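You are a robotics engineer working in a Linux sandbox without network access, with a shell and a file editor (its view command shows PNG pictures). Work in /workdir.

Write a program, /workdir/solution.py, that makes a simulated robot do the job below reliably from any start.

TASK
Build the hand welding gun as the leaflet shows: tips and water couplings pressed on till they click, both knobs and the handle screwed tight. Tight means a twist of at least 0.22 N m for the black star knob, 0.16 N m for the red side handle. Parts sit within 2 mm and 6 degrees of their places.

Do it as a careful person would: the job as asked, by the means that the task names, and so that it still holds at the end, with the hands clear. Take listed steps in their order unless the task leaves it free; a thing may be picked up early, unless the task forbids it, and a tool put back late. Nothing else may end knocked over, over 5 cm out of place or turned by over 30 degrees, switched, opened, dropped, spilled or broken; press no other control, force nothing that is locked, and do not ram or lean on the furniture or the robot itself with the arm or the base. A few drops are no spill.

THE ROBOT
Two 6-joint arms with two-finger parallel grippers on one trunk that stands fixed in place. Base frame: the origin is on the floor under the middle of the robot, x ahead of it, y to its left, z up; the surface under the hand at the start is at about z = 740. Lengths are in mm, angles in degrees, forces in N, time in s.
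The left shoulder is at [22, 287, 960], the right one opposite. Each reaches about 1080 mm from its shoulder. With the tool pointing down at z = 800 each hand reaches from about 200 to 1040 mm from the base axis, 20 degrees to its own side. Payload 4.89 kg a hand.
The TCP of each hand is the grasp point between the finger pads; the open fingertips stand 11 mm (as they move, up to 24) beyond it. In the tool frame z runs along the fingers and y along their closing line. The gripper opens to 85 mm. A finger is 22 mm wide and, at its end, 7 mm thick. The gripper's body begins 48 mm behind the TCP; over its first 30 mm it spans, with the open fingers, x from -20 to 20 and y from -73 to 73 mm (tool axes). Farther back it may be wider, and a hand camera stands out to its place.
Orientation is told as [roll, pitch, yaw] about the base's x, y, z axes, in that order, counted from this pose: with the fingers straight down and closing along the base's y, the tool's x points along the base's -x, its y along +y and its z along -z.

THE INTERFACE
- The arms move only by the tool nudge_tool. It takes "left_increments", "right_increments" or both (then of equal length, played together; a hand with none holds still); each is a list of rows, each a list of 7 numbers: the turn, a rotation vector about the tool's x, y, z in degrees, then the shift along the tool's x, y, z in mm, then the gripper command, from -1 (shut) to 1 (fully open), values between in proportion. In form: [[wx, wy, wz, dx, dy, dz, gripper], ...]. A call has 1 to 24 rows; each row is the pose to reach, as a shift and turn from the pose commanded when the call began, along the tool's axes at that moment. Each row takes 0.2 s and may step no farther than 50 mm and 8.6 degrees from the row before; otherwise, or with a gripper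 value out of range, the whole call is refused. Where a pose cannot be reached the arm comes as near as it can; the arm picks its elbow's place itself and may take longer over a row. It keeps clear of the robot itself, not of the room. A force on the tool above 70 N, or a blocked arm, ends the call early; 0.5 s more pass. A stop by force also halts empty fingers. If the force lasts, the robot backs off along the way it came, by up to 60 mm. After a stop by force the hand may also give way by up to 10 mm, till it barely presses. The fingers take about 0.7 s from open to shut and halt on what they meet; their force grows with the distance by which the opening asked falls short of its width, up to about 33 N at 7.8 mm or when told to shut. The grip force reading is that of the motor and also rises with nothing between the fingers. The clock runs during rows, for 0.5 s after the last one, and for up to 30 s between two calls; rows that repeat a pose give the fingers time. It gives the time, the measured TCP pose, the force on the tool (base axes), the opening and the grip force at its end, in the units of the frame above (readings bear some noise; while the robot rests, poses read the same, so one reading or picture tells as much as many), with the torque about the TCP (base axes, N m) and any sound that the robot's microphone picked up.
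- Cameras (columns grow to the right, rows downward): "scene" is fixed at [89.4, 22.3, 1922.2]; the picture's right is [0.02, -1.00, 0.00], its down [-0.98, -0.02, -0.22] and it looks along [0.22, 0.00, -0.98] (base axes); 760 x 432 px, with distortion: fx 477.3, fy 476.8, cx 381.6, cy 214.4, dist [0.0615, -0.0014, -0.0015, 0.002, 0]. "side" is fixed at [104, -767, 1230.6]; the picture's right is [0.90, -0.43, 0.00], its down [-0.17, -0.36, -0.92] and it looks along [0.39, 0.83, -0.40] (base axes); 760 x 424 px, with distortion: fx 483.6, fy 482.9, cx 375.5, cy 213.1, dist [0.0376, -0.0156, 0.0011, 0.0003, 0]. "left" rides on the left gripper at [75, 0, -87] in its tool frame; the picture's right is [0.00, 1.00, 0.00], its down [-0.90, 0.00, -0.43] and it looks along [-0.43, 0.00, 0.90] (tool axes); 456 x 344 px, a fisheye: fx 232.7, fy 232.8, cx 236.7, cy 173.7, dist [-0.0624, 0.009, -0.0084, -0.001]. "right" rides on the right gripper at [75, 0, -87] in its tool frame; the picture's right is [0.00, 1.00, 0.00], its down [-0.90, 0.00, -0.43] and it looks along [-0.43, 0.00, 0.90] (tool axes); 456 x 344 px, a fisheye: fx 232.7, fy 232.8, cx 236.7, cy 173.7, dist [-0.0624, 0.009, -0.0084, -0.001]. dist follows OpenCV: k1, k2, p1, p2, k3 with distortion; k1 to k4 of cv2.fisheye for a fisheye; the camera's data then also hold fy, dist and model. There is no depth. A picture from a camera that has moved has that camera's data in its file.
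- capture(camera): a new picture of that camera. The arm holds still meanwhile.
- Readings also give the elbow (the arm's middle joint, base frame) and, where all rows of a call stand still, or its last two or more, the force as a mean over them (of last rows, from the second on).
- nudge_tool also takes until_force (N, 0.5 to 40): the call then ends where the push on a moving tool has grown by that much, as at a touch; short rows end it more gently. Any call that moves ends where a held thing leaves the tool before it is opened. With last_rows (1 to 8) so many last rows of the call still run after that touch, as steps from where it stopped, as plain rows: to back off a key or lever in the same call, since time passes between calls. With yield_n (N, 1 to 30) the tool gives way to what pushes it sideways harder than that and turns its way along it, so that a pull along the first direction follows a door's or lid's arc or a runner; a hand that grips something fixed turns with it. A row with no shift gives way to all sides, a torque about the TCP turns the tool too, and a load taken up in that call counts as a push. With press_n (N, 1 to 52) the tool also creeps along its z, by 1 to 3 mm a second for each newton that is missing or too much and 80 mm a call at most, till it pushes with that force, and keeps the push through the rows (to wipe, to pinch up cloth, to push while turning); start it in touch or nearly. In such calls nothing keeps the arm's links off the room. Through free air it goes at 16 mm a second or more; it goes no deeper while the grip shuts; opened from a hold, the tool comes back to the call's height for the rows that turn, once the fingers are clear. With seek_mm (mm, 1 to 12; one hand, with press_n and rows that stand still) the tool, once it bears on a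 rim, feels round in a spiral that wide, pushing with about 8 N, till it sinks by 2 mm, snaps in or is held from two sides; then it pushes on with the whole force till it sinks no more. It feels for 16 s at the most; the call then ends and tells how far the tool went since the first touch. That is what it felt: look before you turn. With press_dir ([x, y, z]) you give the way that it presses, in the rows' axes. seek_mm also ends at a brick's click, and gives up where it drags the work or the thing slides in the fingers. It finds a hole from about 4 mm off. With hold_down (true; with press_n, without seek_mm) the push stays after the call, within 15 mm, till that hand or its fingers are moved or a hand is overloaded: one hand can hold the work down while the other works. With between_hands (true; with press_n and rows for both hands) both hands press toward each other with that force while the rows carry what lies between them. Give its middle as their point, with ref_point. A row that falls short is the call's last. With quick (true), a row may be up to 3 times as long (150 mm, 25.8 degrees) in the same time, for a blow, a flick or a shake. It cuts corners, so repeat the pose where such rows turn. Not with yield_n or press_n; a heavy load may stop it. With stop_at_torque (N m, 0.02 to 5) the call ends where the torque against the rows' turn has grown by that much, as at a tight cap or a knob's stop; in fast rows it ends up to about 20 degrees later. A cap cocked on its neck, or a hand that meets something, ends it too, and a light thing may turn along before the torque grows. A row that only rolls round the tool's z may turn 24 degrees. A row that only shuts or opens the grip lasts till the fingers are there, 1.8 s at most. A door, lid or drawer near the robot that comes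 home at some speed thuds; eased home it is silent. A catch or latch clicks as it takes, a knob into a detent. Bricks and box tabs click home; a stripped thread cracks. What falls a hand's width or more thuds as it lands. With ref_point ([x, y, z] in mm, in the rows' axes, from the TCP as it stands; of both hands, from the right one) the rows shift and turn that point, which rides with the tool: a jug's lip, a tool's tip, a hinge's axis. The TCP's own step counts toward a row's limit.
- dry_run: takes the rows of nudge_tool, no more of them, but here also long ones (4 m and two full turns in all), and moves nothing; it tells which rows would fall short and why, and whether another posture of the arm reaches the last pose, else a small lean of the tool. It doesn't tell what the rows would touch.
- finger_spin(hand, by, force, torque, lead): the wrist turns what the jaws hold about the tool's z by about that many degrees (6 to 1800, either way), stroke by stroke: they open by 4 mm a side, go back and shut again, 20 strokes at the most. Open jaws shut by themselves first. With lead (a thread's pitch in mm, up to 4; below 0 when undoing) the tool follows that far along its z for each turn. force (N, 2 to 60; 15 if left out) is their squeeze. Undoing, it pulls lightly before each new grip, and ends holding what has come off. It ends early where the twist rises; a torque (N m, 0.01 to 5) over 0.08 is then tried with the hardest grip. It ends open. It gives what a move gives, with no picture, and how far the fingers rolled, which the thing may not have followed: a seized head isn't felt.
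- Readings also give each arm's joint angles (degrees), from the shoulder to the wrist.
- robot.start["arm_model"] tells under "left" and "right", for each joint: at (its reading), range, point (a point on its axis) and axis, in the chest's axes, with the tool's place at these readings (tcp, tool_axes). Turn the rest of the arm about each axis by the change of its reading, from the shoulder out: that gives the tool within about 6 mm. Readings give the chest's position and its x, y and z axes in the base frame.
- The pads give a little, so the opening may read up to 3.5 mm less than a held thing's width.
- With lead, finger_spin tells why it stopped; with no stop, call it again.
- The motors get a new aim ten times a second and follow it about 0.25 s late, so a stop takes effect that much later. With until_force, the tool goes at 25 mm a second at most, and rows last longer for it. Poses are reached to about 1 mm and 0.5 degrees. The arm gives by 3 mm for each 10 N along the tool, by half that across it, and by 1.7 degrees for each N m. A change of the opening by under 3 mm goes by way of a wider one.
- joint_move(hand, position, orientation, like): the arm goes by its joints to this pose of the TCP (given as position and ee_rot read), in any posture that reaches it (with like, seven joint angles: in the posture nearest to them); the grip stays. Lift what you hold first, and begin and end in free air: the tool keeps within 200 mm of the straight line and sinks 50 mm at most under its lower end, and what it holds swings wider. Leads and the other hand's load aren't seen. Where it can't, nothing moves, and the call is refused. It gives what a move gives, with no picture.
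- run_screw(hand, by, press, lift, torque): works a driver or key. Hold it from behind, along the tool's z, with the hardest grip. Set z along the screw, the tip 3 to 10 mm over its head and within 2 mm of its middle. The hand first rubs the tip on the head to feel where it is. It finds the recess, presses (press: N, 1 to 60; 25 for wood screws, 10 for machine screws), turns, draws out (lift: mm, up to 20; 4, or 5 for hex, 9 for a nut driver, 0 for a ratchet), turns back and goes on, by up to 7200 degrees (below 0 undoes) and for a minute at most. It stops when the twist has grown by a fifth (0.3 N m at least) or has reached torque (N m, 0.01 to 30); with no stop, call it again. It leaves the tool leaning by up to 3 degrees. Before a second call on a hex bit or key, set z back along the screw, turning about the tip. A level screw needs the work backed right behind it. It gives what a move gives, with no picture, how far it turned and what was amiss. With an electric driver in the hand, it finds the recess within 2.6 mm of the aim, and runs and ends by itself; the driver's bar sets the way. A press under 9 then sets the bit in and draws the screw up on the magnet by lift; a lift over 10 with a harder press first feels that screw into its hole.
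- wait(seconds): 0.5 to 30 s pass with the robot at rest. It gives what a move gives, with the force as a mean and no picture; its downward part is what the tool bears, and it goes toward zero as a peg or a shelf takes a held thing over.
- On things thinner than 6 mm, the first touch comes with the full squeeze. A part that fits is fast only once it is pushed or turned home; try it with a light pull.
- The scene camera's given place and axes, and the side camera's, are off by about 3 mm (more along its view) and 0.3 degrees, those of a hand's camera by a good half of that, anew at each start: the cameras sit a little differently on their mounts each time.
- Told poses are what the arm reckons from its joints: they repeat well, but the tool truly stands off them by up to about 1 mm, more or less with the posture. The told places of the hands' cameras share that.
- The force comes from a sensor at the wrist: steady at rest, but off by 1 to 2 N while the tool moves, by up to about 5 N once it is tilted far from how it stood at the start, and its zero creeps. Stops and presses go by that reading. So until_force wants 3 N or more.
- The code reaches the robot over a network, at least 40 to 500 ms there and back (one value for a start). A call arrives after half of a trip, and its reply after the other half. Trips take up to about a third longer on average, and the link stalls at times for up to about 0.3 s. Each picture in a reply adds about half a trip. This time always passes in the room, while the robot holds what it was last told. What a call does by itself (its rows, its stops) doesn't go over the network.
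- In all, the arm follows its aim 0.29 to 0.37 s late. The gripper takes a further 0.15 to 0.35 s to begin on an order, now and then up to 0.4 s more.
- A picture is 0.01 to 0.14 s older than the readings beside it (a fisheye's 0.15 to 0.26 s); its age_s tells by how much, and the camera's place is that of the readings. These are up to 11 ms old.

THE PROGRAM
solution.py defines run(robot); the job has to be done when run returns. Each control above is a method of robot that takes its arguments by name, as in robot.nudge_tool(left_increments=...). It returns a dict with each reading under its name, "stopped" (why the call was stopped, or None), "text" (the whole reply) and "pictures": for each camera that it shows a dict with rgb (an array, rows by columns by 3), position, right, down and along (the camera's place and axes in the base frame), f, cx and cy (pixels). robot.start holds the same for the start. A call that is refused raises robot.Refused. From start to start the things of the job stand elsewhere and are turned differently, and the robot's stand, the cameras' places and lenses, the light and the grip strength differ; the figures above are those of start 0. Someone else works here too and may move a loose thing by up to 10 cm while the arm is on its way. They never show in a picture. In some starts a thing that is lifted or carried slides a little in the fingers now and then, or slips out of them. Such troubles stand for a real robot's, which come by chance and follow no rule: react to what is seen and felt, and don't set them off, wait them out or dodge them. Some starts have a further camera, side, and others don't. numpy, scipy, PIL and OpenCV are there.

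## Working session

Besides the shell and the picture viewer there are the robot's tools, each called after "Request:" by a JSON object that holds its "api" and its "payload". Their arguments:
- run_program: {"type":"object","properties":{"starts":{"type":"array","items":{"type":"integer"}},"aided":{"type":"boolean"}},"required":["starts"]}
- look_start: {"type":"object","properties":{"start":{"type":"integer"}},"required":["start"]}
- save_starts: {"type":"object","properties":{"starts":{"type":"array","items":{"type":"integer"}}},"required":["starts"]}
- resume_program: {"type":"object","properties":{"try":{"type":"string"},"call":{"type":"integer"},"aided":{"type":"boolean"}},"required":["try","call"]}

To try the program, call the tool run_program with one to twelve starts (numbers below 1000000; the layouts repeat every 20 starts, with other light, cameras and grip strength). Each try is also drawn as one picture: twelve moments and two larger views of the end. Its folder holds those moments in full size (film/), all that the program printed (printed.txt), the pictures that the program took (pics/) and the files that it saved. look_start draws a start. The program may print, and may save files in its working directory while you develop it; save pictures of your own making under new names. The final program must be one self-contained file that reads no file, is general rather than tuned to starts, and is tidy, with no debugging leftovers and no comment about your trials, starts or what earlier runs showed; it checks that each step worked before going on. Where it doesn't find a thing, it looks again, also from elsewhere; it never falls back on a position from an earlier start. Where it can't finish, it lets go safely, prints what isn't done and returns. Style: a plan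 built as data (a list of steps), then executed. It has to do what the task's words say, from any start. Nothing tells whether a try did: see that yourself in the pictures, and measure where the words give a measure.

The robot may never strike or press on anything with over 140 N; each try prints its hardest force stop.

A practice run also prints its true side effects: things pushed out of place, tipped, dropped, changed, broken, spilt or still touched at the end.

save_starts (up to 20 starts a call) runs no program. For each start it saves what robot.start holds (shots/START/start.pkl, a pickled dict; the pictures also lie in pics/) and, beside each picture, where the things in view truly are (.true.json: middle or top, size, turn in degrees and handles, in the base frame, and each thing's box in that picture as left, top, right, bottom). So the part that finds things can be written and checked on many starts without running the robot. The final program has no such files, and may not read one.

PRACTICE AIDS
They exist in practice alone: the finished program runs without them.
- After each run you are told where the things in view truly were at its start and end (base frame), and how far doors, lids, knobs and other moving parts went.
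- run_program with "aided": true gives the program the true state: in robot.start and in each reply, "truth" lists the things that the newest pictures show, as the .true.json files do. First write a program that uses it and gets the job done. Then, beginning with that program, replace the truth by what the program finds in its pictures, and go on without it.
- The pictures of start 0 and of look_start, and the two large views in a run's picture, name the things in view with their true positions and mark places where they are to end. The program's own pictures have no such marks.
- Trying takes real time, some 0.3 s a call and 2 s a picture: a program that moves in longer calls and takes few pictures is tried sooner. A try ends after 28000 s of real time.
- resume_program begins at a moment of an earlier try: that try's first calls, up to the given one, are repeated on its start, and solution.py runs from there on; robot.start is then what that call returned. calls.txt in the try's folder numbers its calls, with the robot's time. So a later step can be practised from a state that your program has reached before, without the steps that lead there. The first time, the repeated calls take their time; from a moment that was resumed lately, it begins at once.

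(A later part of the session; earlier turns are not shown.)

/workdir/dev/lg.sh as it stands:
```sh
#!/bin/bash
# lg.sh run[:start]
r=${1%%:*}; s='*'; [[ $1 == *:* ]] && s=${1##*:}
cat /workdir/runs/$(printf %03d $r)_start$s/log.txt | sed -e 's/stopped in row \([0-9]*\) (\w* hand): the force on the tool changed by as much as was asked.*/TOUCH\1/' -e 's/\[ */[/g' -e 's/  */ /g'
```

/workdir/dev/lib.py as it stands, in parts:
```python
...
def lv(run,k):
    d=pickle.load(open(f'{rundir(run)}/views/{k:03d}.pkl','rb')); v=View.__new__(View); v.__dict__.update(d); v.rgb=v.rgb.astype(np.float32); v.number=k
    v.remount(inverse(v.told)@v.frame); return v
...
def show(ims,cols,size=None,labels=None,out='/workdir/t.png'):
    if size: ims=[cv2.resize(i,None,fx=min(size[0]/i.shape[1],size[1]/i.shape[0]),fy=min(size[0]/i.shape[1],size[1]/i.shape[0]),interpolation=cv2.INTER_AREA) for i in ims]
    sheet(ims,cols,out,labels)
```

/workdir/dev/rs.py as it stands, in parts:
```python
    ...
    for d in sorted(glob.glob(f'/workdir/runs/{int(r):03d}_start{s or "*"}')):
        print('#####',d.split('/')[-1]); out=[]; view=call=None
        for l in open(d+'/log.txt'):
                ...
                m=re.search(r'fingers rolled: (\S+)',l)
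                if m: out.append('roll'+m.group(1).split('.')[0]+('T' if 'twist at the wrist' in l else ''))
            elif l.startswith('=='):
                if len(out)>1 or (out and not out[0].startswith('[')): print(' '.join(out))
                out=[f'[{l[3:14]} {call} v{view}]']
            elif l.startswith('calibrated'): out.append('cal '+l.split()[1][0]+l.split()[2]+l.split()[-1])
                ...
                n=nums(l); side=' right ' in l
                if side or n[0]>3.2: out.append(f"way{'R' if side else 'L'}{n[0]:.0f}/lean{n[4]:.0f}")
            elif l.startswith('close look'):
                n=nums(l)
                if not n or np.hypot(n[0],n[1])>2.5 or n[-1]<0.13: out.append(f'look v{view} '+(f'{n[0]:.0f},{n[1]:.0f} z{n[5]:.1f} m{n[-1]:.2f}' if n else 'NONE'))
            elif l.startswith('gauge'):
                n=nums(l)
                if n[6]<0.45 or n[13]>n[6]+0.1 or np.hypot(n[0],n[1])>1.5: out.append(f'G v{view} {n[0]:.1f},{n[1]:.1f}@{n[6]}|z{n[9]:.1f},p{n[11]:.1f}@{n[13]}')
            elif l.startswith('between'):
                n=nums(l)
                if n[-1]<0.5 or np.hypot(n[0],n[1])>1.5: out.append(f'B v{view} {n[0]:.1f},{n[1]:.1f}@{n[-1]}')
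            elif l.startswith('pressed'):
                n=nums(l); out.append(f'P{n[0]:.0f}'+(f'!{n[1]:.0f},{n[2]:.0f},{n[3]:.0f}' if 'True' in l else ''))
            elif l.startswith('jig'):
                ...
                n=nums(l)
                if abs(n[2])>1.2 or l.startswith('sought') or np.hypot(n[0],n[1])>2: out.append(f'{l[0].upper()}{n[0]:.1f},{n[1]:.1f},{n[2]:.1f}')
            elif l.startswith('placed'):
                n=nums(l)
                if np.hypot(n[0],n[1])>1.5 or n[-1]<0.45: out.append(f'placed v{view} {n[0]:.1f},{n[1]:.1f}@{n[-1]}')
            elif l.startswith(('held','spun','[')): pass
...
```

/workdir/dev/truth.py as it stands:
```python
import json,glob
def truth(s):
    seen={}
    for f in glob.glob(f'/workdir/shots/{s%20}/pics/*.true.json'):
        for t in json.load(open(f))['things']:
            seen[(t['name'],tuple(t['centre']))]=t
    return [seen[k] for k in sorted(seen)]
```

View /workdir/t.png

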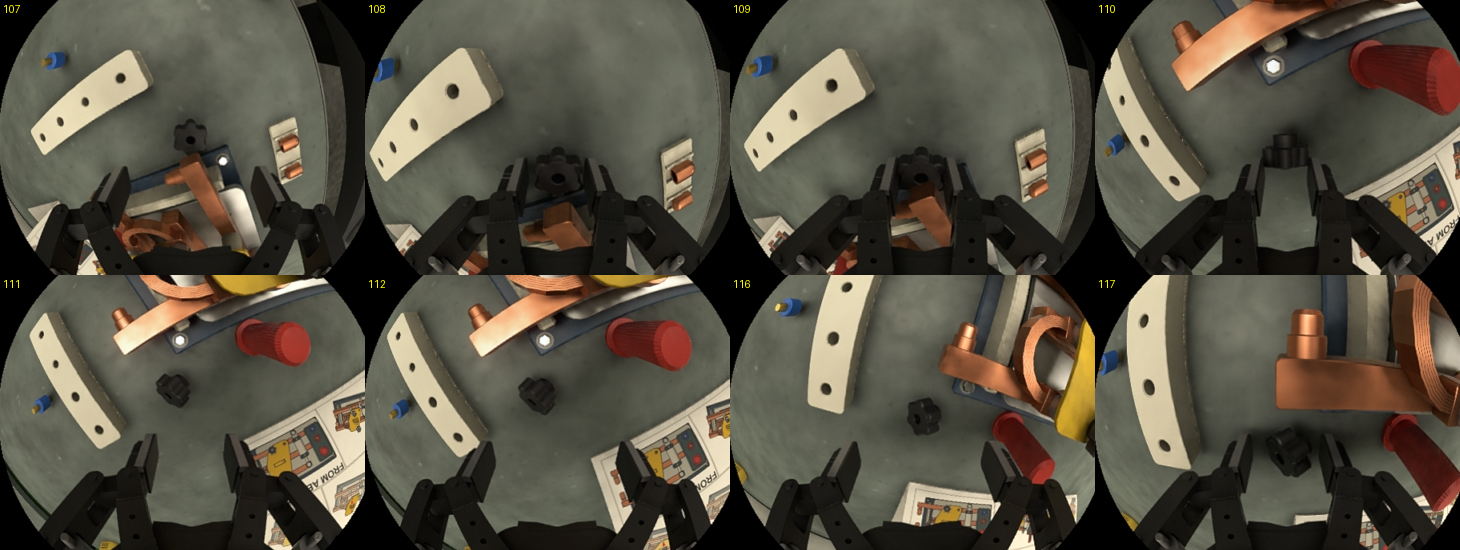

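View /workdir/t2.png

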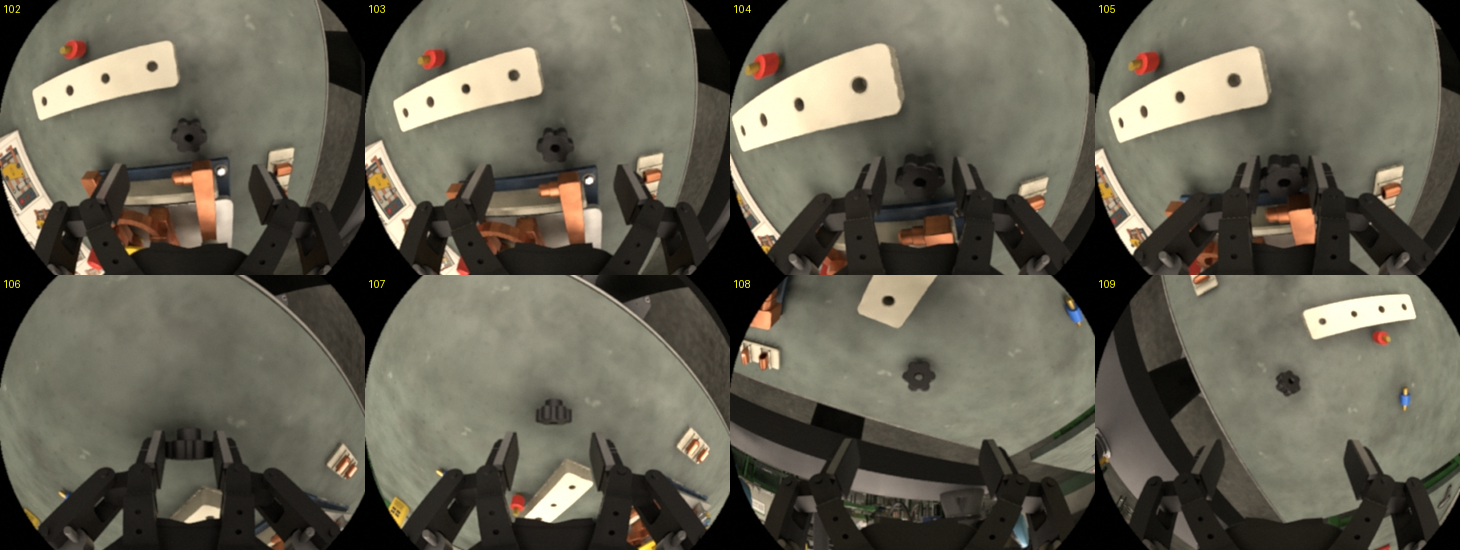

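```bash
cd /workdir/dev; python3 - <<'E'
s=open('rs.py').read()
s=s.replace("if n[6]<0.45 or n[13]>n[6]+0.1 or np.hypot(n[0],n[1])>1.5:","if n[6]<0.33 or n[13]>n[6]+0.14 or np.hypot(n[0],n[1])>1.8:")
s=s.replace("if n[-1]<0.5 or np.hypot(n[0],n[1])>1.5: out.append(f'B","if n[-1]<0.3 or np.hypot(n[0],n[1])>1.8: out.append(f'B")
s=s.replace("np.hypot(n[0],n[1])>2.5 or n[-1]<0.13","np.hypot(n[0],n[1])>5 or n[-1]<0.13")
s=s.replace("if side or n[0]>3.2:","if n[0]>5:")
s=s.replace("np.hypot(n[0],n[1])>1.5 or n[-1]<0.45: out.append(f'placed","np.hypot(n[0],n[1])>1.8 or n[-1]<0.35: out.append(f'placed")
s=s.replace("if abs(n[2])>1.2 or l.startswith('sought') or np.hypot(n[0],n[1])>2:","if (abs(n[2])>2 and not re.match(r'.(knob|red|blue|side h)',out[0])) or l.startswith('sought') or np.hypot(n[0],n[1])>5:")
s=s.replace("if m: out.append('roll'+m.group(1).split('.')[0]+('T' if 'twist at the wrist' in l else ''))","if m: rolled+=float(m.group(1))\n                if m and 'stopped' in l: out.append(f'roll{rolled:.0f}'+('T' if 'twist at the wrist' in l else '')); rolled=0")
s=s.replace("view=call=None","view=call=None; rolled=0")
s=s.replace("out.append(f'P{n[0]:.0f}'+(f'!{n[1]:.0f},{n[2]:.0f},{n[3]:.0f}' if 'True' in l else ''))","out+=[f'P{n[0]:.0f}!{n[1]:.0f},{n[2]:.0f},{n[3]:.0f}'] if 'True' in l else []")
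s=s.replace("out=[f'[{l[3:14]} {call} v{view}]']","out=[f'[{l[3:9]} v{view}]']")
s=s.replace("print(' '.join(out))","print(' '.join(out),end=' ')").replace("print('#####',","print('\\n#####',")
open('rs.py','w').write(s)
E
python3 rs.py 20:62 20:63 20:71 20:72 20:73 20:74 20:76 20:77 20:78 20:79 | cut -c1-1900
```

```text
##### 020_start62
cal rjig0.78 cal ljig0.75 [short  v39] L0.2,0.3,45.1 S-0.6,0.1,0.6 [air cy v44] detour inf inf; dragging [27.5 47.63 0. ]; [shunt  v62] L-0.4,0.1,4.9 S-0.9,0.2,-1.6 [spacer v87] L0.1,0.1,44.5 S0.5,1.0,0.1 [side p v92] L1.1,0.2,18.8 S-0.4,-0.0,0.1 [knob o v97] roll2185T [knob o v102] roll2178T [tip on v107] L-8.4,-0.2,-0.2 S-2.5,-0.0,-0.0 P17!1,-0,0 [tip on v112] B v114 3.8,0.1@0.57 G v115 2.1,-0.6@0.38|z4.8,p-0.0@0.54 L6.7,-0.1,1.1 TROUBLE the tip does not snap in; G v117 0.9,-0.4@0.08|z-3.6,p0.0@0.1 look v118 7,-5 z0.0 m0.28 L9.2,0.3,0.2 S0.8,0.3,-0.0 [side h v123] roll1025T [red co v128] P12!-0,-0,1 [blue c v133] S0.8,-2.5,5.3 P12!1,-2,3 
##### 020_start63
cal rjig0.79 cal ljig0.79 [bush o v29] #84 HEARD thud #84 stopped in row 16 (left hand): the held thing left the tool; the commanded pose is now the measured one TROUBLE stopped in row 16 (left hand): the held thing left the tool; the commanded pose is now the measured one; refound flanged bush [562.47 -46.32 750.5 ] [0. 0. 1.] 0.19; TROUBLE the flanged bush has left the fingers; refound flanged bush [562.76 -46.63 750.5 ] [0. 0. 1.] 0.25; [short  v51] L-0.1,-0.2,3.3 S-0.3,-0.5,2.6 S-0.9,-0.2,2.3 L-0.1,-0.1,2.5 S-0.3,-0.5,2.2 S-0.2,-0.0,2.2 L-0.2,0.2,41.2 S-0.0,-0.8,2.2 S-0.5,0.7,1.9 [clevis v68] OOR [collar v83] wayL5/lean15 [spacer v98] L0.9,-0.4,44.9 S-0.0,0.1,0.1 [side p v103] L0.7,0.5,18.6 S-0.1,0.9,-0.4 [knob o v108] roll2209T [knob o v113] roll2188T [tip on v118] L-8.3,0.3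,-0.6 S0.5,-0.4,-0.4 [tip on v123] L8.6,0.3,0.4 S1.0,0.4,-1.1 P12!-1,1,-1 [side h v128] roll1070T [red co v133] TROUBLE the red coupling has left the fingers; refound red coupling [344.92 18.42 760.5 ] [0. 0. 1.] 0.23; P12!-0,-0,-0 [blue c v144] P12!-0,0,-0 
##### 020_start71
cal rjig0.79 cal ljig0.79 [bush o v29] L0.1,-0.3,18.6 S-0.8,0.2,0.4 [short  v39] L0.3,-0.1,61.4 S-1.2,-0.3,14.2 S-0.8,0.3,9.5 L-0.2,0.5,29.1 S0.1,-0.1,0.2 [clevis v55] L-0.7,0.1,2.2 S-2.9,-0.9,2.5 S-2.3,1.2,2.3 [spacer v81] #290 HEARD thud #290 stopped in row 10 (left hand): the held thing left the tool; the commanded pose is now the measured one TROUBLE stopped in row 10 (left hand): the held thing left the tool; the commanded pose is now the measured one; refound nylon spacer [349.38 -108.27 753. ] [0. 0. 1.] 0.32; L-0.2,-0.0,13.4 S-0.9,-0.4,1.0 [spacer v92] L0.7,0.9,45.4 S-0.4,0.2,0.9 [side p v97] L0.8,0.0,19.8 S-0.5,-0.9,1.0 [knob o v102] S0.8,0.3,7.3 roll2189T [knob o v107] roll2185T [tip on v112] L-8.4,-0.1,0.1 S-0.1,-1.1,0.4 [tip on v117] L6.3,0.3,0.0 P12!3,0,0 placed v122 2.0,0.3@0.49 [side h v122] roll1070T [red co v127] P17!0,-0,1 [blue c v132] P17!0,0,0 
##### 020_start72
cal rjig0.82 cal ljig0.8 [long a v40] L0.4,0.5,14.6 S0.1,-0.7,0.6 [short  v45] B v47 0.1,-0.4@0.01 TROUBLE the short arm is not between the fingers; look v48 40,44 z1.0 m0.26 [clevis v58] L-0.6,0.4,8.3 S-0.6,-0.5,1.0 [clevis v63] L-0.4,-0.5,8.4 S-2.6,-0.8,1.3 [shunt  v68] L0.0,0.4,18.5 S-0.3,0.7,0.9 [spacer v93] L-0.2,-0.1,45.7 S-0.3,0.9,1.0 [side p v98] L-0.8,-0.3,20.3 S0.1,1.2,0.3 [knob o v103] roll2185T [knob o v108] roll2167T [tip on v113] L-8.3,-0.1,0.7 S-0.2,-1.4,0.9 [tip on v118] L8.5,0.4,0.7 S3.6,0.5,0.6 P12!-0,0,1 [side h v123] roll1025T [red co v128] P17!0,-0,1 [blue c v133] P12!-0,1,1 
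##### 020_start73
cal rjig0.82 cal ljig0.79 [short  v39] look v40 -0,-9 z1.0 m0.30 [spacer v75] L-0.3,-0.1,29.5 S-0.7,0.7,0.8 [side p v90] L-0.3,0.7,19.6 S0.6,1.8,0.2 [knob o v95] roll2183T [knob o v100] roll2176T [tip on v105] L-8.9,-0.6,0.3 S-0.3,-1.2,1.0 [tip on v110] B v112 -1.4,-0.6@0.28 G v113 -1.8,1.2@0.23|z5.9,p0.0@0.48 G v114 -1.5,-0.3@0.22|z-3.0,p0.0@0.2 P12!-4,1,1 [side h v115] roll1023T [red co v120] P12!0,-0,1 [blue c v125] P12!-0,1,-0 
##### 020_start74
cal rjig0.77 cal ljig0.79 found flanged bush [258.83 -192.8 750.5 ] 0.0 1.0 0.12; found clevis pin [417.82 89.93 758. ] 0.0 1.0 0.12; found blue coupling [585.16 205.35 760.5 ] 0.0 1.0 0.11; [long a v33] L0.3,0.7,14.4 S0.2,-1.0,0.6 [clevis v48] L0.0,0.4,9.2 S-1.4,-0.8,1.7 [clevis v53] look v54 2,-0 z1.0 m0.11 [shunt  v58] L-0.1,0.6,13.3 S-0.7,0.8,1.3 [collar v63] L0.2,0.2,5.0 S-1.5,-0.2,0.8 [spacer v73] L-0.3,0.3,29.9 S-0.9,0.5,1.0 [spacer v83] L0.7,-0.2,46.6 S-0.3,0.1,1.4 [side p v88] G v91 0.3,1.1@0.66|z-1.4,p-0.3@0.87 G v92 -1.3,-1.4@0.87|z-0.1,p0.4@0.87 L0.5,0.1,18.2 S-0.4,-0.6,-0.1 [knob o v93] roll2180T [knob o v98] S-0.1,0.3,7.8 roll2190T [tip on v103] L-11.3,-0.6,0.7 S-2.7,-1.4,1.6 [tip on v108] P12!1,0,1 [side h v113] roll1073T [red co v118] S-1.4,0.6,1.1 [blue c v123] P17!-0,0,1 
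##### 020_start76
cal rjig0.79 cal ljig0.76 [air cy v43] OOR wayR10/lean15 [shunt  v58] L0.6,0.1,18.1 S0.2,0.6,0.2 [collar v68] OOR [side p v88] L0.1,-0.3,18.6 S-0.1,-0.7,-0.5 [knob o v93] roll2193T [knob o v98] detour 13.44 inf; G v102 -1.1,-0.1@0.16|z-8.8,p0.0@0.24 look v103 -2,-2 z0.0 m0.08 detour 25.83 inf; wayL15/lean15 look v104 7,11 z1.0 m0.15 look v105 -1,-1 z1.0 m0.12 B v106 0.3,0.5@0.29 G v107 0.3,1.3@0.3|z-0.4,p0.0@0.29 G v108 -0.4,1.4@0.27|z-0.5,p0.0@0.27 look v109 -0,-3 z1.0 m0.11 look v110 -1,-3 z1.0 m0.11 B v111 0.4,-0.9@0.2 G v112 0.8,-0.7@0.11|z-7.1,p0.0@0.25 G v113 -0.0,-0.3@0.13|z-8.5,p-0.0@0.26 S3.9,-0.4,12.6 TROUBLE the star knob does not find its thread; G v114 0.6,-0.4@0.17|z-6.9,p0.0@0.2 look v115 -3,0 z1.0 m0.10 look v116 -0,0 z1.0 m0.09 B v117 1.0,-0.2@0.18 G v118 0.6,-0.4@0.17|z0.8,p-0.0@0.18 G v119 1.0,-0.5@0.16|z-7.2,p-0.0@0.29 S-3.8,2.0,12.1 TROUBLE the star knob does not find its thread; G v120 1.2,-1.1@0.2|z3.4,p0.0@0.2 look v121 -2,-3 z1.0 m0.11 look v122 -1,3 z1.0 m0.10 B v123 1.1,-0.4@0.19 TROUBLE the star knob was missed by the fingers; refound star knob [576.65 139.44 756.1 ] [-0.4 0.92 0. ] 0.16; detour 31.88 inf; wayR21/lean15 S0.5,0.8,5.8 roll2184T [tip on v136] P17!1,-0,0 [tip on v141] P12!0,-0,0 [side h v146] roll1062T [red co v151] P17!1,-0,-0 [blue c v156] S-1.0,0.1,1.0 P12!-1,0,-0 
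##### 020_start77
cal rjig0.8 cal ljig0.8 [short  v38] #121 stopped in row 8 (left hand): the held thing left the tool; the commanded pose is now the measured one TROUBLE stopped in row 8 (left hand): the held thing left the tool; the commanded pose is now the measured one; refound short arm [437.45 636.23 747.9 ] [0. 0. 1.] 0.32; #141 stopped in row 5 (left hand): the held thing left the tool; the commanded pose is now the measured one TROUBLE stopped in row 5 (left hand): the held thing left the tool; the commanded pose is now the measured one; refound short arm [438.1 635.73 747.9 ] [0. 0. 1.] 0.35; L0.0,0.1,60.1 S-0.3,-0.0,0.1 [shunt  v69] G v73 -1.2,-1.4@0.48|z0.4,p-5.4@0.56 L-0.2,-0.6,11.4 S-0.1,-1.0,0.6 [spacer v84] L0.0,0.1,29.4 S-1.0,-0.6,0.1 [spacer v94] L0.0,0.5,29.4 S-0.3,-0.3,0.3 [side p v99] L0.8,-0.2,19.6 S0.0,-0.8,0.3 [knob o v104] roll2208T [knob o v109] roll2171T [tip on v114] G v117 -0.8,-0.2@0.26|z5.3,p0.0@0.79 L-10.4,0.1,-0.8 S-4.5,0.4,0.1 TROUBLE the tip does not snap in; G v119 -1.1,0.2@0.29|z-1.8,p0.0@0.27 B v122 -0.6,0.9@0.28 P17!1,0,-0 [tip on v125] L5.7,-0.3,-0.7 P12!1,-0,-0 [side h v130] detour 12.03 inf; roll1061T [red co v140] S-0.0,-0.2,0.7 [blue c v145] P17!0,-0,0 
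##### 020_start78
cal rjig0.77 cal ljig0.8 [long a v33] OOR [short  v38] #123 stopped in row 10 (left hand): the held thing left the tool; the commanded pose is now the measured one TROUBLE stopped in row 10 (left hand): the held thing left the tool; the commanded pose is now the measured one; refound short arm [340.32 614.12 747.9 ] [0. 0. 1.] 0.35; L0.2,0.6,44.4 S-0.4,0.2,-0.4 [knob o v99] roll2189T [knob o v104] roll2190T [tip on v109] L-5.5,-0.4,-0.5 P17!1,-0,-1 [tip on v114] B v116 0.7,2.1@0.44 G v117 0.4,0.5@0.53|z1.9,p-0.0@0.71 L9.9,-0.5,-0.2 S2.1,-0.5,-0.3 P12!0,-1,0 [side h v119] roll1086T [red co v124] S1.0,-1.0,1.3 P12!1,-1,0 placed v129 1.7,-0.7@0.61 [blue c v129] P17!1,-1,-0 
##### 020_start79
cal rjig0.77 cal ljig0.77 [bush o v29] #87 stopped in row 15 (right hand): the held thing left the tool; the commanded pose is now the measured one TROUBLE stopped in row 15 (right hand): the held thing left the tool; the commanded pose is now the measured one; refound flanged bush [560.55 129.2 750.5 ] [0. 0. 1.] 0.28; [long a v40] OOR wayL18/lean45 look v41 37,37 z1.0 m0.11 TROUBLE the long arm is not where it was; refound long arm [293.46 365.43 760. ] [0. 0. 1.] 0.28; OOR wayR6/lean0 #153 stopped in row 10 (right hand): the held thing left the tool; the commanded pose is now the measured one TROUBLE stopped in row 10 (right hand): the held thing left the tool; the commanded pose is now the measured one; refound long arm [298.33 365.92 760. ] [0. 0. 1.] 0.27; wayR5/lean0 [short  v54] L0.1,0.2,3.9 S0.9,-0.1,3.4 S0.5,-0.2,3.2 L0.2,0.1,3.2 S1.3,-1.5,2.4 S0.5,-1.5,1.9 [shunt  v75] uncovering steel collar; G v79 1.7,-0.8@0.79|z2.0,p-0.0@0.76 G v84 1.3,-1.8@0.61|z1.4,p0.0@0.72 [spacer v95] L0.6,0.5,45.2 S-0.1,1.1,0.3 [spacer v100] L-0.1,0.1,33.5 S0.4,0.5,-0.3 [spacer v105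] L-0.0,0.0,45.5 S-0.1,1.4,0.3 [side p v110] L1.0,0.8,12.4 S0.4,3.5,-1.6 [knob o v115] roll2184T [knob o v120] roll2174T [tip on v125] P17!2,1,0 [tip on v130] G v133 -1.2,0.2@0.31|z-4.2,p-0.0@0.31 G v134 -0.9,0.1@0.23|z-2.7,p0.0@0.25 TROUBLE the tip does not snap in; #519 HEARD thud #519 stopped in row 4 (right hand): the held thing left the tool; the commanded pose is now the measured one TROUBLE stopped in row 4 (right hand): the held thing left the tool; the commanded pose is now the measured one; refound tip [588.79 33.38 747.9 ] [0. -1. 0.] 0.25; L5.8,0.3,0.2 P12!1,0,0 [side h v142] roll1070T [red co v147] P12!0,-0,-0 [blue c v152] P12!0,0,1 
```

```bash
cd /workdir/runs/020_start71; ls . film | head -40; ls pics | head -5; head -c 600 $(ls pics/*.json | head -1); echo; for s in 62 63 71 72 73 74 76 77 78 79; do echo -n "$s: "; awk '/^== /{n=substr($0,4,9)} /^placed/{if (n ~ /bush|long|short|air|shunt|tip|side pl/) {gsub(/[][]/," "); printf "%s(%.1f,%.1f,%.1f) ",substr(n,1,3),$2,$3,$5}}' ../020_start$s/log.txt; echo; done
```

```text
.:
calls.txt
film
film.png
log.txt
pics
printed.txt
solution.py
views

film:
00_0s.png
01_35s.png
02_72s.png
03_115s.png
04_187s.png
05_273s.png
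06_392s.png
07_550s.png
08_805s.png
09_1006s.png
10_1192s.png
11_1378s.png
000_left.json
000_left.png
000_right.json
000_right.png
000_scene.json
{"position": [418.5, 267.1, 1174.6], "right": [0.0009, 1.0, 0.0], "down": [0.9022, -0.0007, 0.4314], "along": [0.4314, -0.0004, -0.9022], "f": 232.7, "cx": 236.7, "cy": 173.7, "fy": 232.8, "dist": [-0.0624, 0.009, -0.0084, -0.001], "model": "fisheye", "age_s": 0.247}
62: bus(0.2,-0.2,0.0) lon(0.2,-0.7,-0.1) sho(-0.4,-0.0,0.0) air(0.0,0.3,0.4) shu(-0.7,-0.6,-1.1) sid(-0.5,-0.2,-0.1) tip(-0.2,-0.8,-0.8) tip(1.5,-0.4,2.3) 
63: bus(0.3,-0.2,-0.0) lon(0.4,-0.4,-0.1) sho(0.1,0.6,-0.3) air(0.2,-0.3,-0.2) shu(-0.5,-0.1,0.1) sid(-0.2,0.4,0.1) tip(-1.0,0.2,-0.7) tip(0.1,0.5,-0.5) 
71: bus(-0.3,0.1,-0.0) lon(0.1,0.3,-0.2) sho(0.5,0.3,0.5) air(0.5,0.5,-0.3) shu(0.2,-0.6,0.4) sid(-0.3,-0.4,0.0) tip(-0.9,0.3,0.1) tip(2.0,0.3,-2.0) 
72: bus(0.0,-0.3,-0.0) lon(-0.5,-0.7,1.0) sho(0.3,0.5,-0.1) air(0.6,0.0,-0.2) shu(-0.7,-0.5,0.6) sid(-0.2,0.1,0.6) tip(-0.7,0.1,-0.3) tip(0.2,0.0,0.8) 
73: bus(-0.2,-0.1,0.0) lon(-0.3,-0.7,-0.1) sho(-0.1,-0.4,0.1) air(1.1,0.7,-0.3) shu(-0.3,-0.6,-0.2) sid(-0.2,-0.1,0.3) tip(-0.6,-0.3,0.5) tip(0.8,0.2,0.4) 
74: bus(0.4,-0.1,-0.0) lon(0.1,-0.9,1.0) sho(0.3,0.2,-0.3) air(1.1,0.1,0.4) shu(0.3,-0.0,0.4) sid(-0.1,-0.8,-0.0) tip(0.1,-0.2,0.9) tip(0.3,-0.1,0.7) 
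76: bus(0.3,-0.1,-0.0) lon(-0.8,0.6,0.3) sho(0.1,0.7,-0.2) air(-0.4,0.4,0.3) shu(-0.1,0.1,0.4) sid(-0.1,-0.2,0.0) tip(1.0,0.2,-0.6) tip(1.0,0.1,0.7) 
77: bus(0.1,0.1,0.0) lon(0.4,-0.3,0.1) sho(-0.3,0.1,-0.0) air(1.2,0.4,-0.1) shu(-0.1,-0.1,1.1) sid(0.1,-0.4,-0.1) tip(0.5,0.1,-0.7) tip(0.4,-0.3,0.9) 
78: bus(0.3,0.3,-0.0) lon(0.1,-0.1,-0.0) sho(0.6,0.3,0.2) air(0.6,-0.5,-0.7) shu(0.3,-0.1,0.7) sid(0.1,-0.1,-0.2) tip(-0.1,0.5,0.1) tip(1.8,0.4,-1.0) 
79: bus(-0.1,0.5,0.0) lon(0.1,0.5,0.2) sho(-0.1,-0.4,0.3) air(-1.0,0.1,-0.0) shu(-0.3,0.1,-0.3) sid(-0.1,0.2,0.6) tip(-0.2,0.7,0.2) tip(0.6,0.7,-0.8) 
```

```bash
cd /workdir/dev; python3 - <<'E'
from lib import *
ims=[];L=[]
for run,ks in (('20:62',(113,114,115,116,117)),('20:77',(115,116,117,118,119)),('20:79',(131,132,133,134,135)),('20:73',(111,112,113,114,115))):
    for k in ks:
        v=lv(run,k); ims.append(cv2.resize(v.rgb[110:270,150:320].astype(np.uint8),None,fx=1.6,fy=1.6,interpolation=cv2.INTER_CUBIC)); L.append(f'{run} {k}')
show(ims,5,labels=L)
E
./lg.sh 20:79 | awk '/== tip on the short/{p=1} p' | cut -c1-170 | head -26
```

```text
== tip on the short arm
way tip right 3.1 1.0 0.06 2.04 0.0 31.8
 #497 t=1257.3 r p=[286.4 130.5 826.8] r=[-0.1, 0.2, -0.5] F=[-0.3 0.9 0. ] T=[-0.13 -0.04 0.04] w=85.2 g=0.1
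 view 131
close look tip [(array([-4.01, -0.65, 0. ]), array([0.99, -0.12, 0. ]), -7.131182079558518, np.float32(0.15841788))]
 #501 t=1261.9 r p=[282.8 129.7 785.7] r=[-0.2, -0.1, -7.5] F=[-0.5 0.7 0.3] T=[-0.1 -0.08 0.03] w=31.7 g=0.1
 #502 t=1263.2 r p=[282.9 129.7 777.5] r=[0.3, 0.0, -7.5] F=[-0.5 1. -0.1] T=[-0.15 -0.07 0.03] w=31.7 g=0.0
 view 132
between [-1.52 0.32 0. ] 0.36
 #504 t=1264.6 r p=[283.2 130.6 778.4] r=[0.4, -0.1, -7.4] F=[0.1 3.6 1.2] T=[-0.07 -0.08 0.04] w=16.1 g=20.3
held tip [-0.0, 0.0, -1.0, 12.4802, 0.0, 1.0, 0.0, 0.0, 1.0, 0.0, -0.0, 22.3704]
 #505 t=1266.4 r p=[282.8 129.1 802.7] r=[0.3, 0.0, -7.5] F=[-0.3 1.4 -0.4] T=[-0.2 -0.05 0.02] w=16.1 g=19.1
 view 133
gauge [-1.18 0.24 0. -0. 0. -0.12] 0.31 [0.09 0.49 -4.23 -0. -0. 0.07] 0.31
 #507 t=1269.8 r p=[430.3 50.7 812.1] r=[0.1, -0.2, -0.1] F=[-0.1 0.6 -0.1] T=[-0.09 -0.03 0.04] w=16.1 g=20.1
 view 134
gauge [-0.87 0.05 0. 0. 0. 0.01] 0.23 [-0.17 0.13 -2.67 0. 0. -0.11] 0.25
jig [0.03 0.67 0. ] 0.79
 #509 t=1271.2 r p=[430.3 50.7 812.2] r=[0.1, -0.2, -0.1] F=[-0.5 0.9 -0.2] T=[-0.13 -0.08 0.04] w=16.1 g=19.4
 #510 t=1272.3 r p=[430.3 50.7 812.2] r=[0.1, -0.2, -0.1] F=[-0.4 1.2 -0.4] T=[-0.16 -0.06 0.04] w=16.1 g=19.9
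 #511 t=1273.8 r p=[420.2 50.7 811.9] r=[0.1, -0.2, -0.1] F=[-0.4 0.9 0.4] T=[-0.15 -0.03 0.03] w=16.1 g=19.6 TOUCH5
landed [4.92 0.23 0.1 ]
 #512 t=1274.9 r p=[415.9 50.7 812.1] r=[0.1, -0.8, -0.1] F=[8.6 1.3 -1.8] T=[-0.09 -0.25 0.02] w=16.1 g=19.2
pressed 12 [0.62 0.23 0.3 ] False
 #513 t=1276.0 r p=[413.9 50.2 812.9] r=[0.1, -0.9, -0.1] F=[10.4 1.2 -1.6] T=[-0.15 -0.25 0.03] w=16.1 g=19.6
pressed 17 [-1.38 -0.27 1.1 ] False
```

View /workdir/t.png

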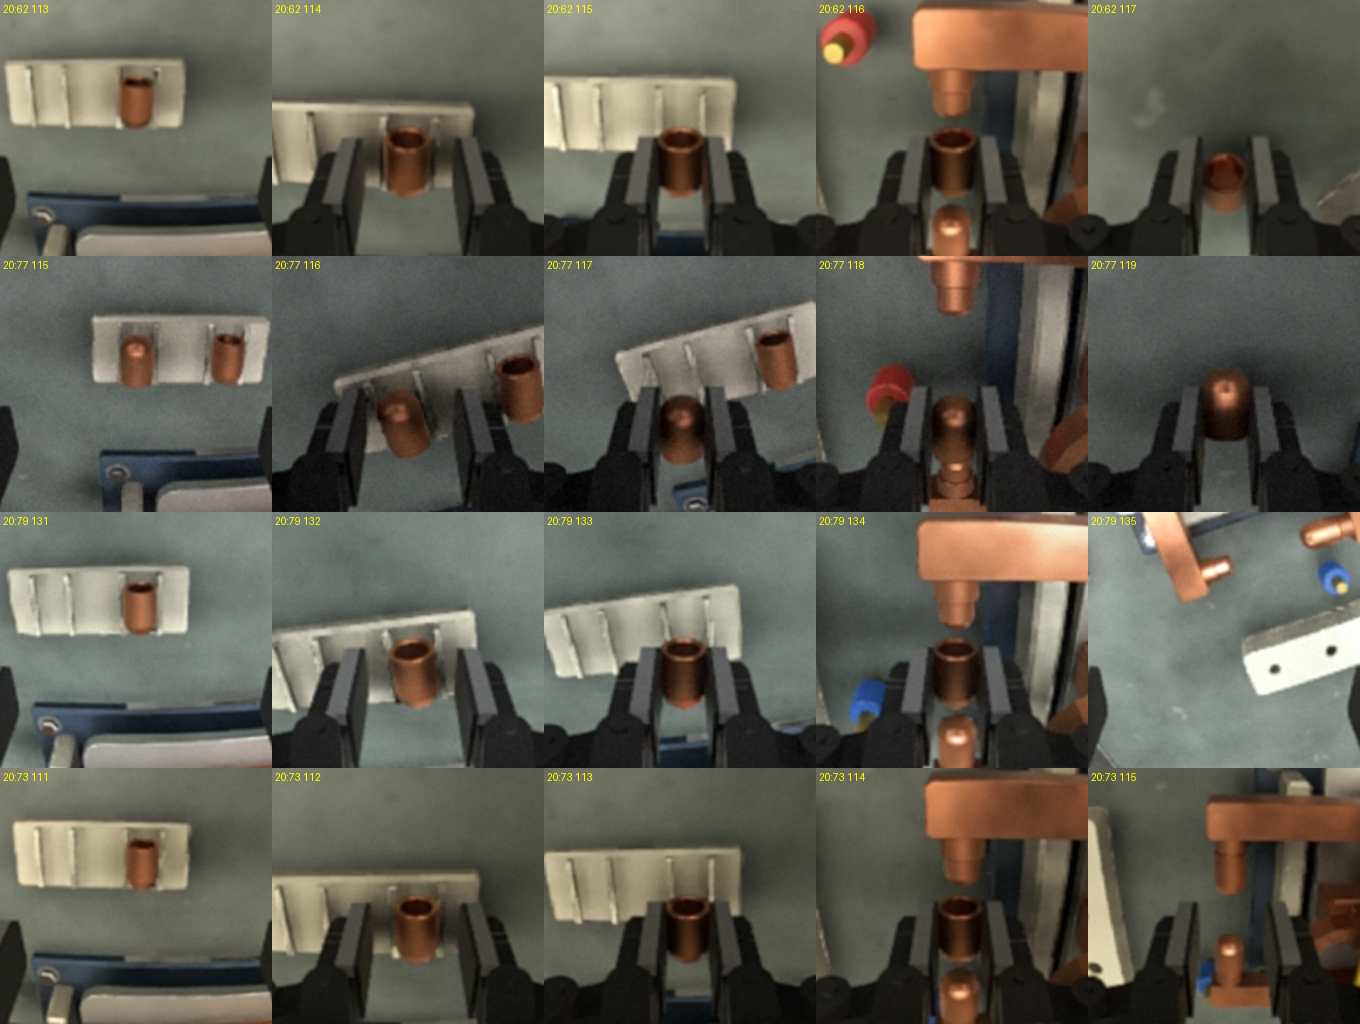

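```bash
cd /workdir/dev; python3 - <<'E'
from lib import *
ims=[];L=[]
for run,ks in (('20:76',list(range(99,125))),('20:67',(136,137,138,139,140,141,145,146,147,151))):
    for k in ks:
        v=lv(run,k); ims.append(cv2.resize(v.rgb[130:270,170:300].astype(np.uint8),None,fx=1.25,fy=1.25,interpolation=cv2.INTER_CUBIC)); L.append(f'{run[3:]} {k}')
ims=[np.clip(255*(i/255.)**0.6,0,255).astype(np.uint8) for i in ims]
show(ims,9,labels=L)
E
./lg.sh 20:79 | awk '/== tip on the short/{p=1} p' | cut -c1-150 | sed -n 27,36p;  ./lg.sh 20:76 | awk '/== knob on the thr/{p=1} p' | cut -c1-150 | sed -n 1,18p
```

```text
 #514 t=1277.1 r p=[409.9 50.5 813.1] r=[0.1, -0.9, -0.1] F=[10.2 1. 0.8] T=[-0.16 -0.19 0.03] w=16.1 g=19.7
pressed 23 [-5.38 0.03 1.3 ] False
 #515 t=1278.2 r p=[404.8 50.5 813.4] r=[0.2, -1.1, 0.1] F=[15.9 1.9 -1.1] T=[-0.07 -0.29 0.13] w=15.1 g=20.0
pressed 30 [-10.48 0.03 1.6 ] False
 #516 t=1279.3 r p=[404.4 50.5 813.5] r=[0.2, -2.0, 0.0] F=[35.6 2.1 -4. ] T=[-0.17 -0.52 0.19] w=15.1 g=20.0
pressed 38 [-10.88 0.03 1.7 ] False
 #517 t=1281.4 r p=[417.1 50.7 811.2] r=[0.1, -0.2, -0.1] F=[-0.7 1.1 -0.5] T=[-0.17 -0.1 0.05] w=14.9 g=19.9
TROUBLE the tip does not snap in
 #518 t=1283.2 r p=[417.3 50.6 849.9] r=[0.1, -0.2, -0.1] F=[-0.5 1.1 -0.4] T=[-0.17 -0.07 0.03] w=14.9 g=20.4
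 #519 t=1285.7 r p=[405.9 43.7 841.3] r=[0.0, -0.1, 7.5] F=[-0.4 1.1 0.1] T=[-0.14 -0.07 0.02] w=0.0 g=16.3 heard: thud stopped in row 4 (right hand):
== knob on the threaded stud
detour 13.44 inf
way star knob left 4.3 1.88 2.35 0.08 0.0 43.6
 #360 t=788.7 l p=[466.2 81.8 833.4] r=[-0.2, 0.1, 67.0] F=[-0.6 -0.1 0.2] T=[0. -0.06 0.01] w=85.2 g=0.1
 view 99
close look star knob [(array([-1.08, -0.05, 0. ]), array([0., 0., 1.]), -21.978927448118913, np.float32(0.14992546))]
 #364 t=793.4 l p=[465.6 81.8 795.3] r=[0.0, 0.1, 67.9] F=[-0.6 -0.6 0.2] T=[0.07 -0.08 0.01] w=43.2 g=0.0
 #365 t=795.3 l p=[465. 81.5 772.9] r=[0.0, 0.1, 67.9] F=[-0.3 -0.8 0. ] T=[0.1 -0.04 0.01] w=43.2 g=0.0
 view 100
between [0.06 0.04 0. ] 0.42
 #367 t=797.3 l p=[465.1 81.5 773.2] r=[0.0, 0.1, 67.9] F=[-0.7 -0.6 0.5] T=[0.07 -0.08 0.01] w=35.2 g=27.6
held star knob [-0.866, -0.5, 0.0, -2.9784, -0.5, 0.866, 0.0, 0.0, 0.0, 0.0, -1.0, 33.1949]
 #368 t=799.0 l p=[465.4 80.5 797.6] r=[0.0, 0.1, 68.0] F=[-1.1 -0.4 -1.3] T=[0. -0.02 0.02] w=35.2 g=28.1
 view 101
gauge [0.28 0.43 0. -0. -0. -0.26] 0.34 [0.2 0.36 -0.02 -0. 0. -0.61] 0.35
 #370 t=802.4 l p=[577.9 96.5 783.7] r=[0.2, -0.1, 59.9] F=[-0.6 -0.4 0. ] T=[0.04 -0.08 0. ] w=35.2 g=27.9
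 view 102
gauge [-1.11 -0.14 0. 0. 0. -0.08] 0.16 [-0.05 0.02 -8.82 -0. 0. -0.41] 0.24
```

View /workdir/t.png

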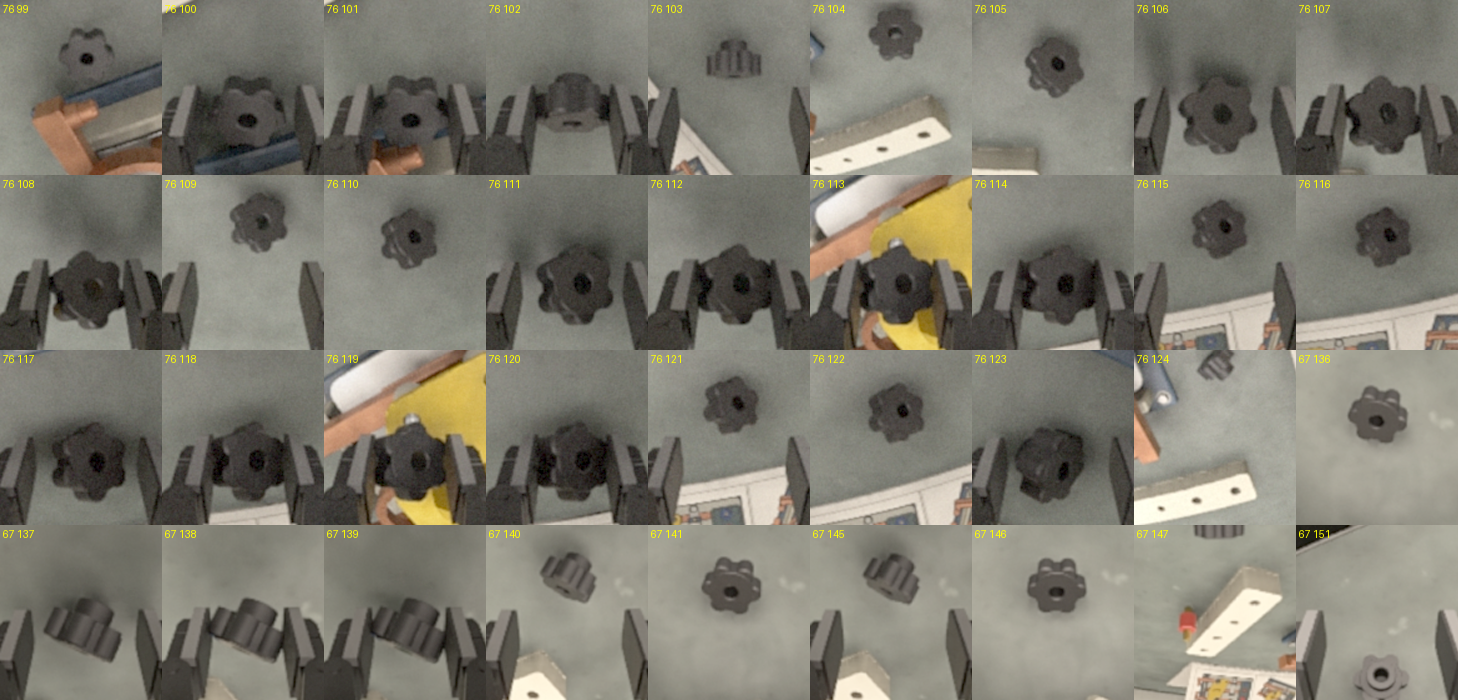

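```bash
cd /workdir/dev; python3 - <<'E'
from lib import *
print({t['name']:t.get('size') for t in truth(0)})
ims=[];L=[]
for run,k,c in (('20:76',103,(232,178)),('20:76',102,(232,210)),('20:67',137,(236,212)),('20:67',151,(232,250)),('20:67',108,(234,125)),('20:67',104,(236,215)),('20:62',114,(235,208)),('20:77',117,(235,215))):
    v=lv(run,k); h=45; im=v.rgb[c[1]-h:c[1]+h,c[0]-h:c[0]+h]; im=np.clip(255*(im/im.max())**0.6,0,255).astype(np.uint8)
    ims.append(cv2.resize(im,None,fx=4,fy=4,interpolation=cv2.INTER_CUBIC)); L.append(f'{run[3:]} {k}')
show(ims,4,labels=L)
E
```

```text
{'air cylinder': [34.0, 152.0, 39.0], 'black star knob': [35.0, 32.0, 22.0], 'clevis pin': [18.0, 18.0, 36.0], 'copper gun tip': [16.0, 16.0, 23.0], 'copper shunt': [60.0, 77.0, 14.0], 'flanged bush': [30.0, 30.0, 21.0], 'long copper arm': [224.0, 40.0, 42.0], 'nylon spacer': [22.0, 22.0, 26.0], 'short copper arm': [181.0, 16.0, 35.0], 'steel collar': [20.0, 20.0, 12.0], 'yellow side plate': [106.0, 140.0, 37.0]}
```

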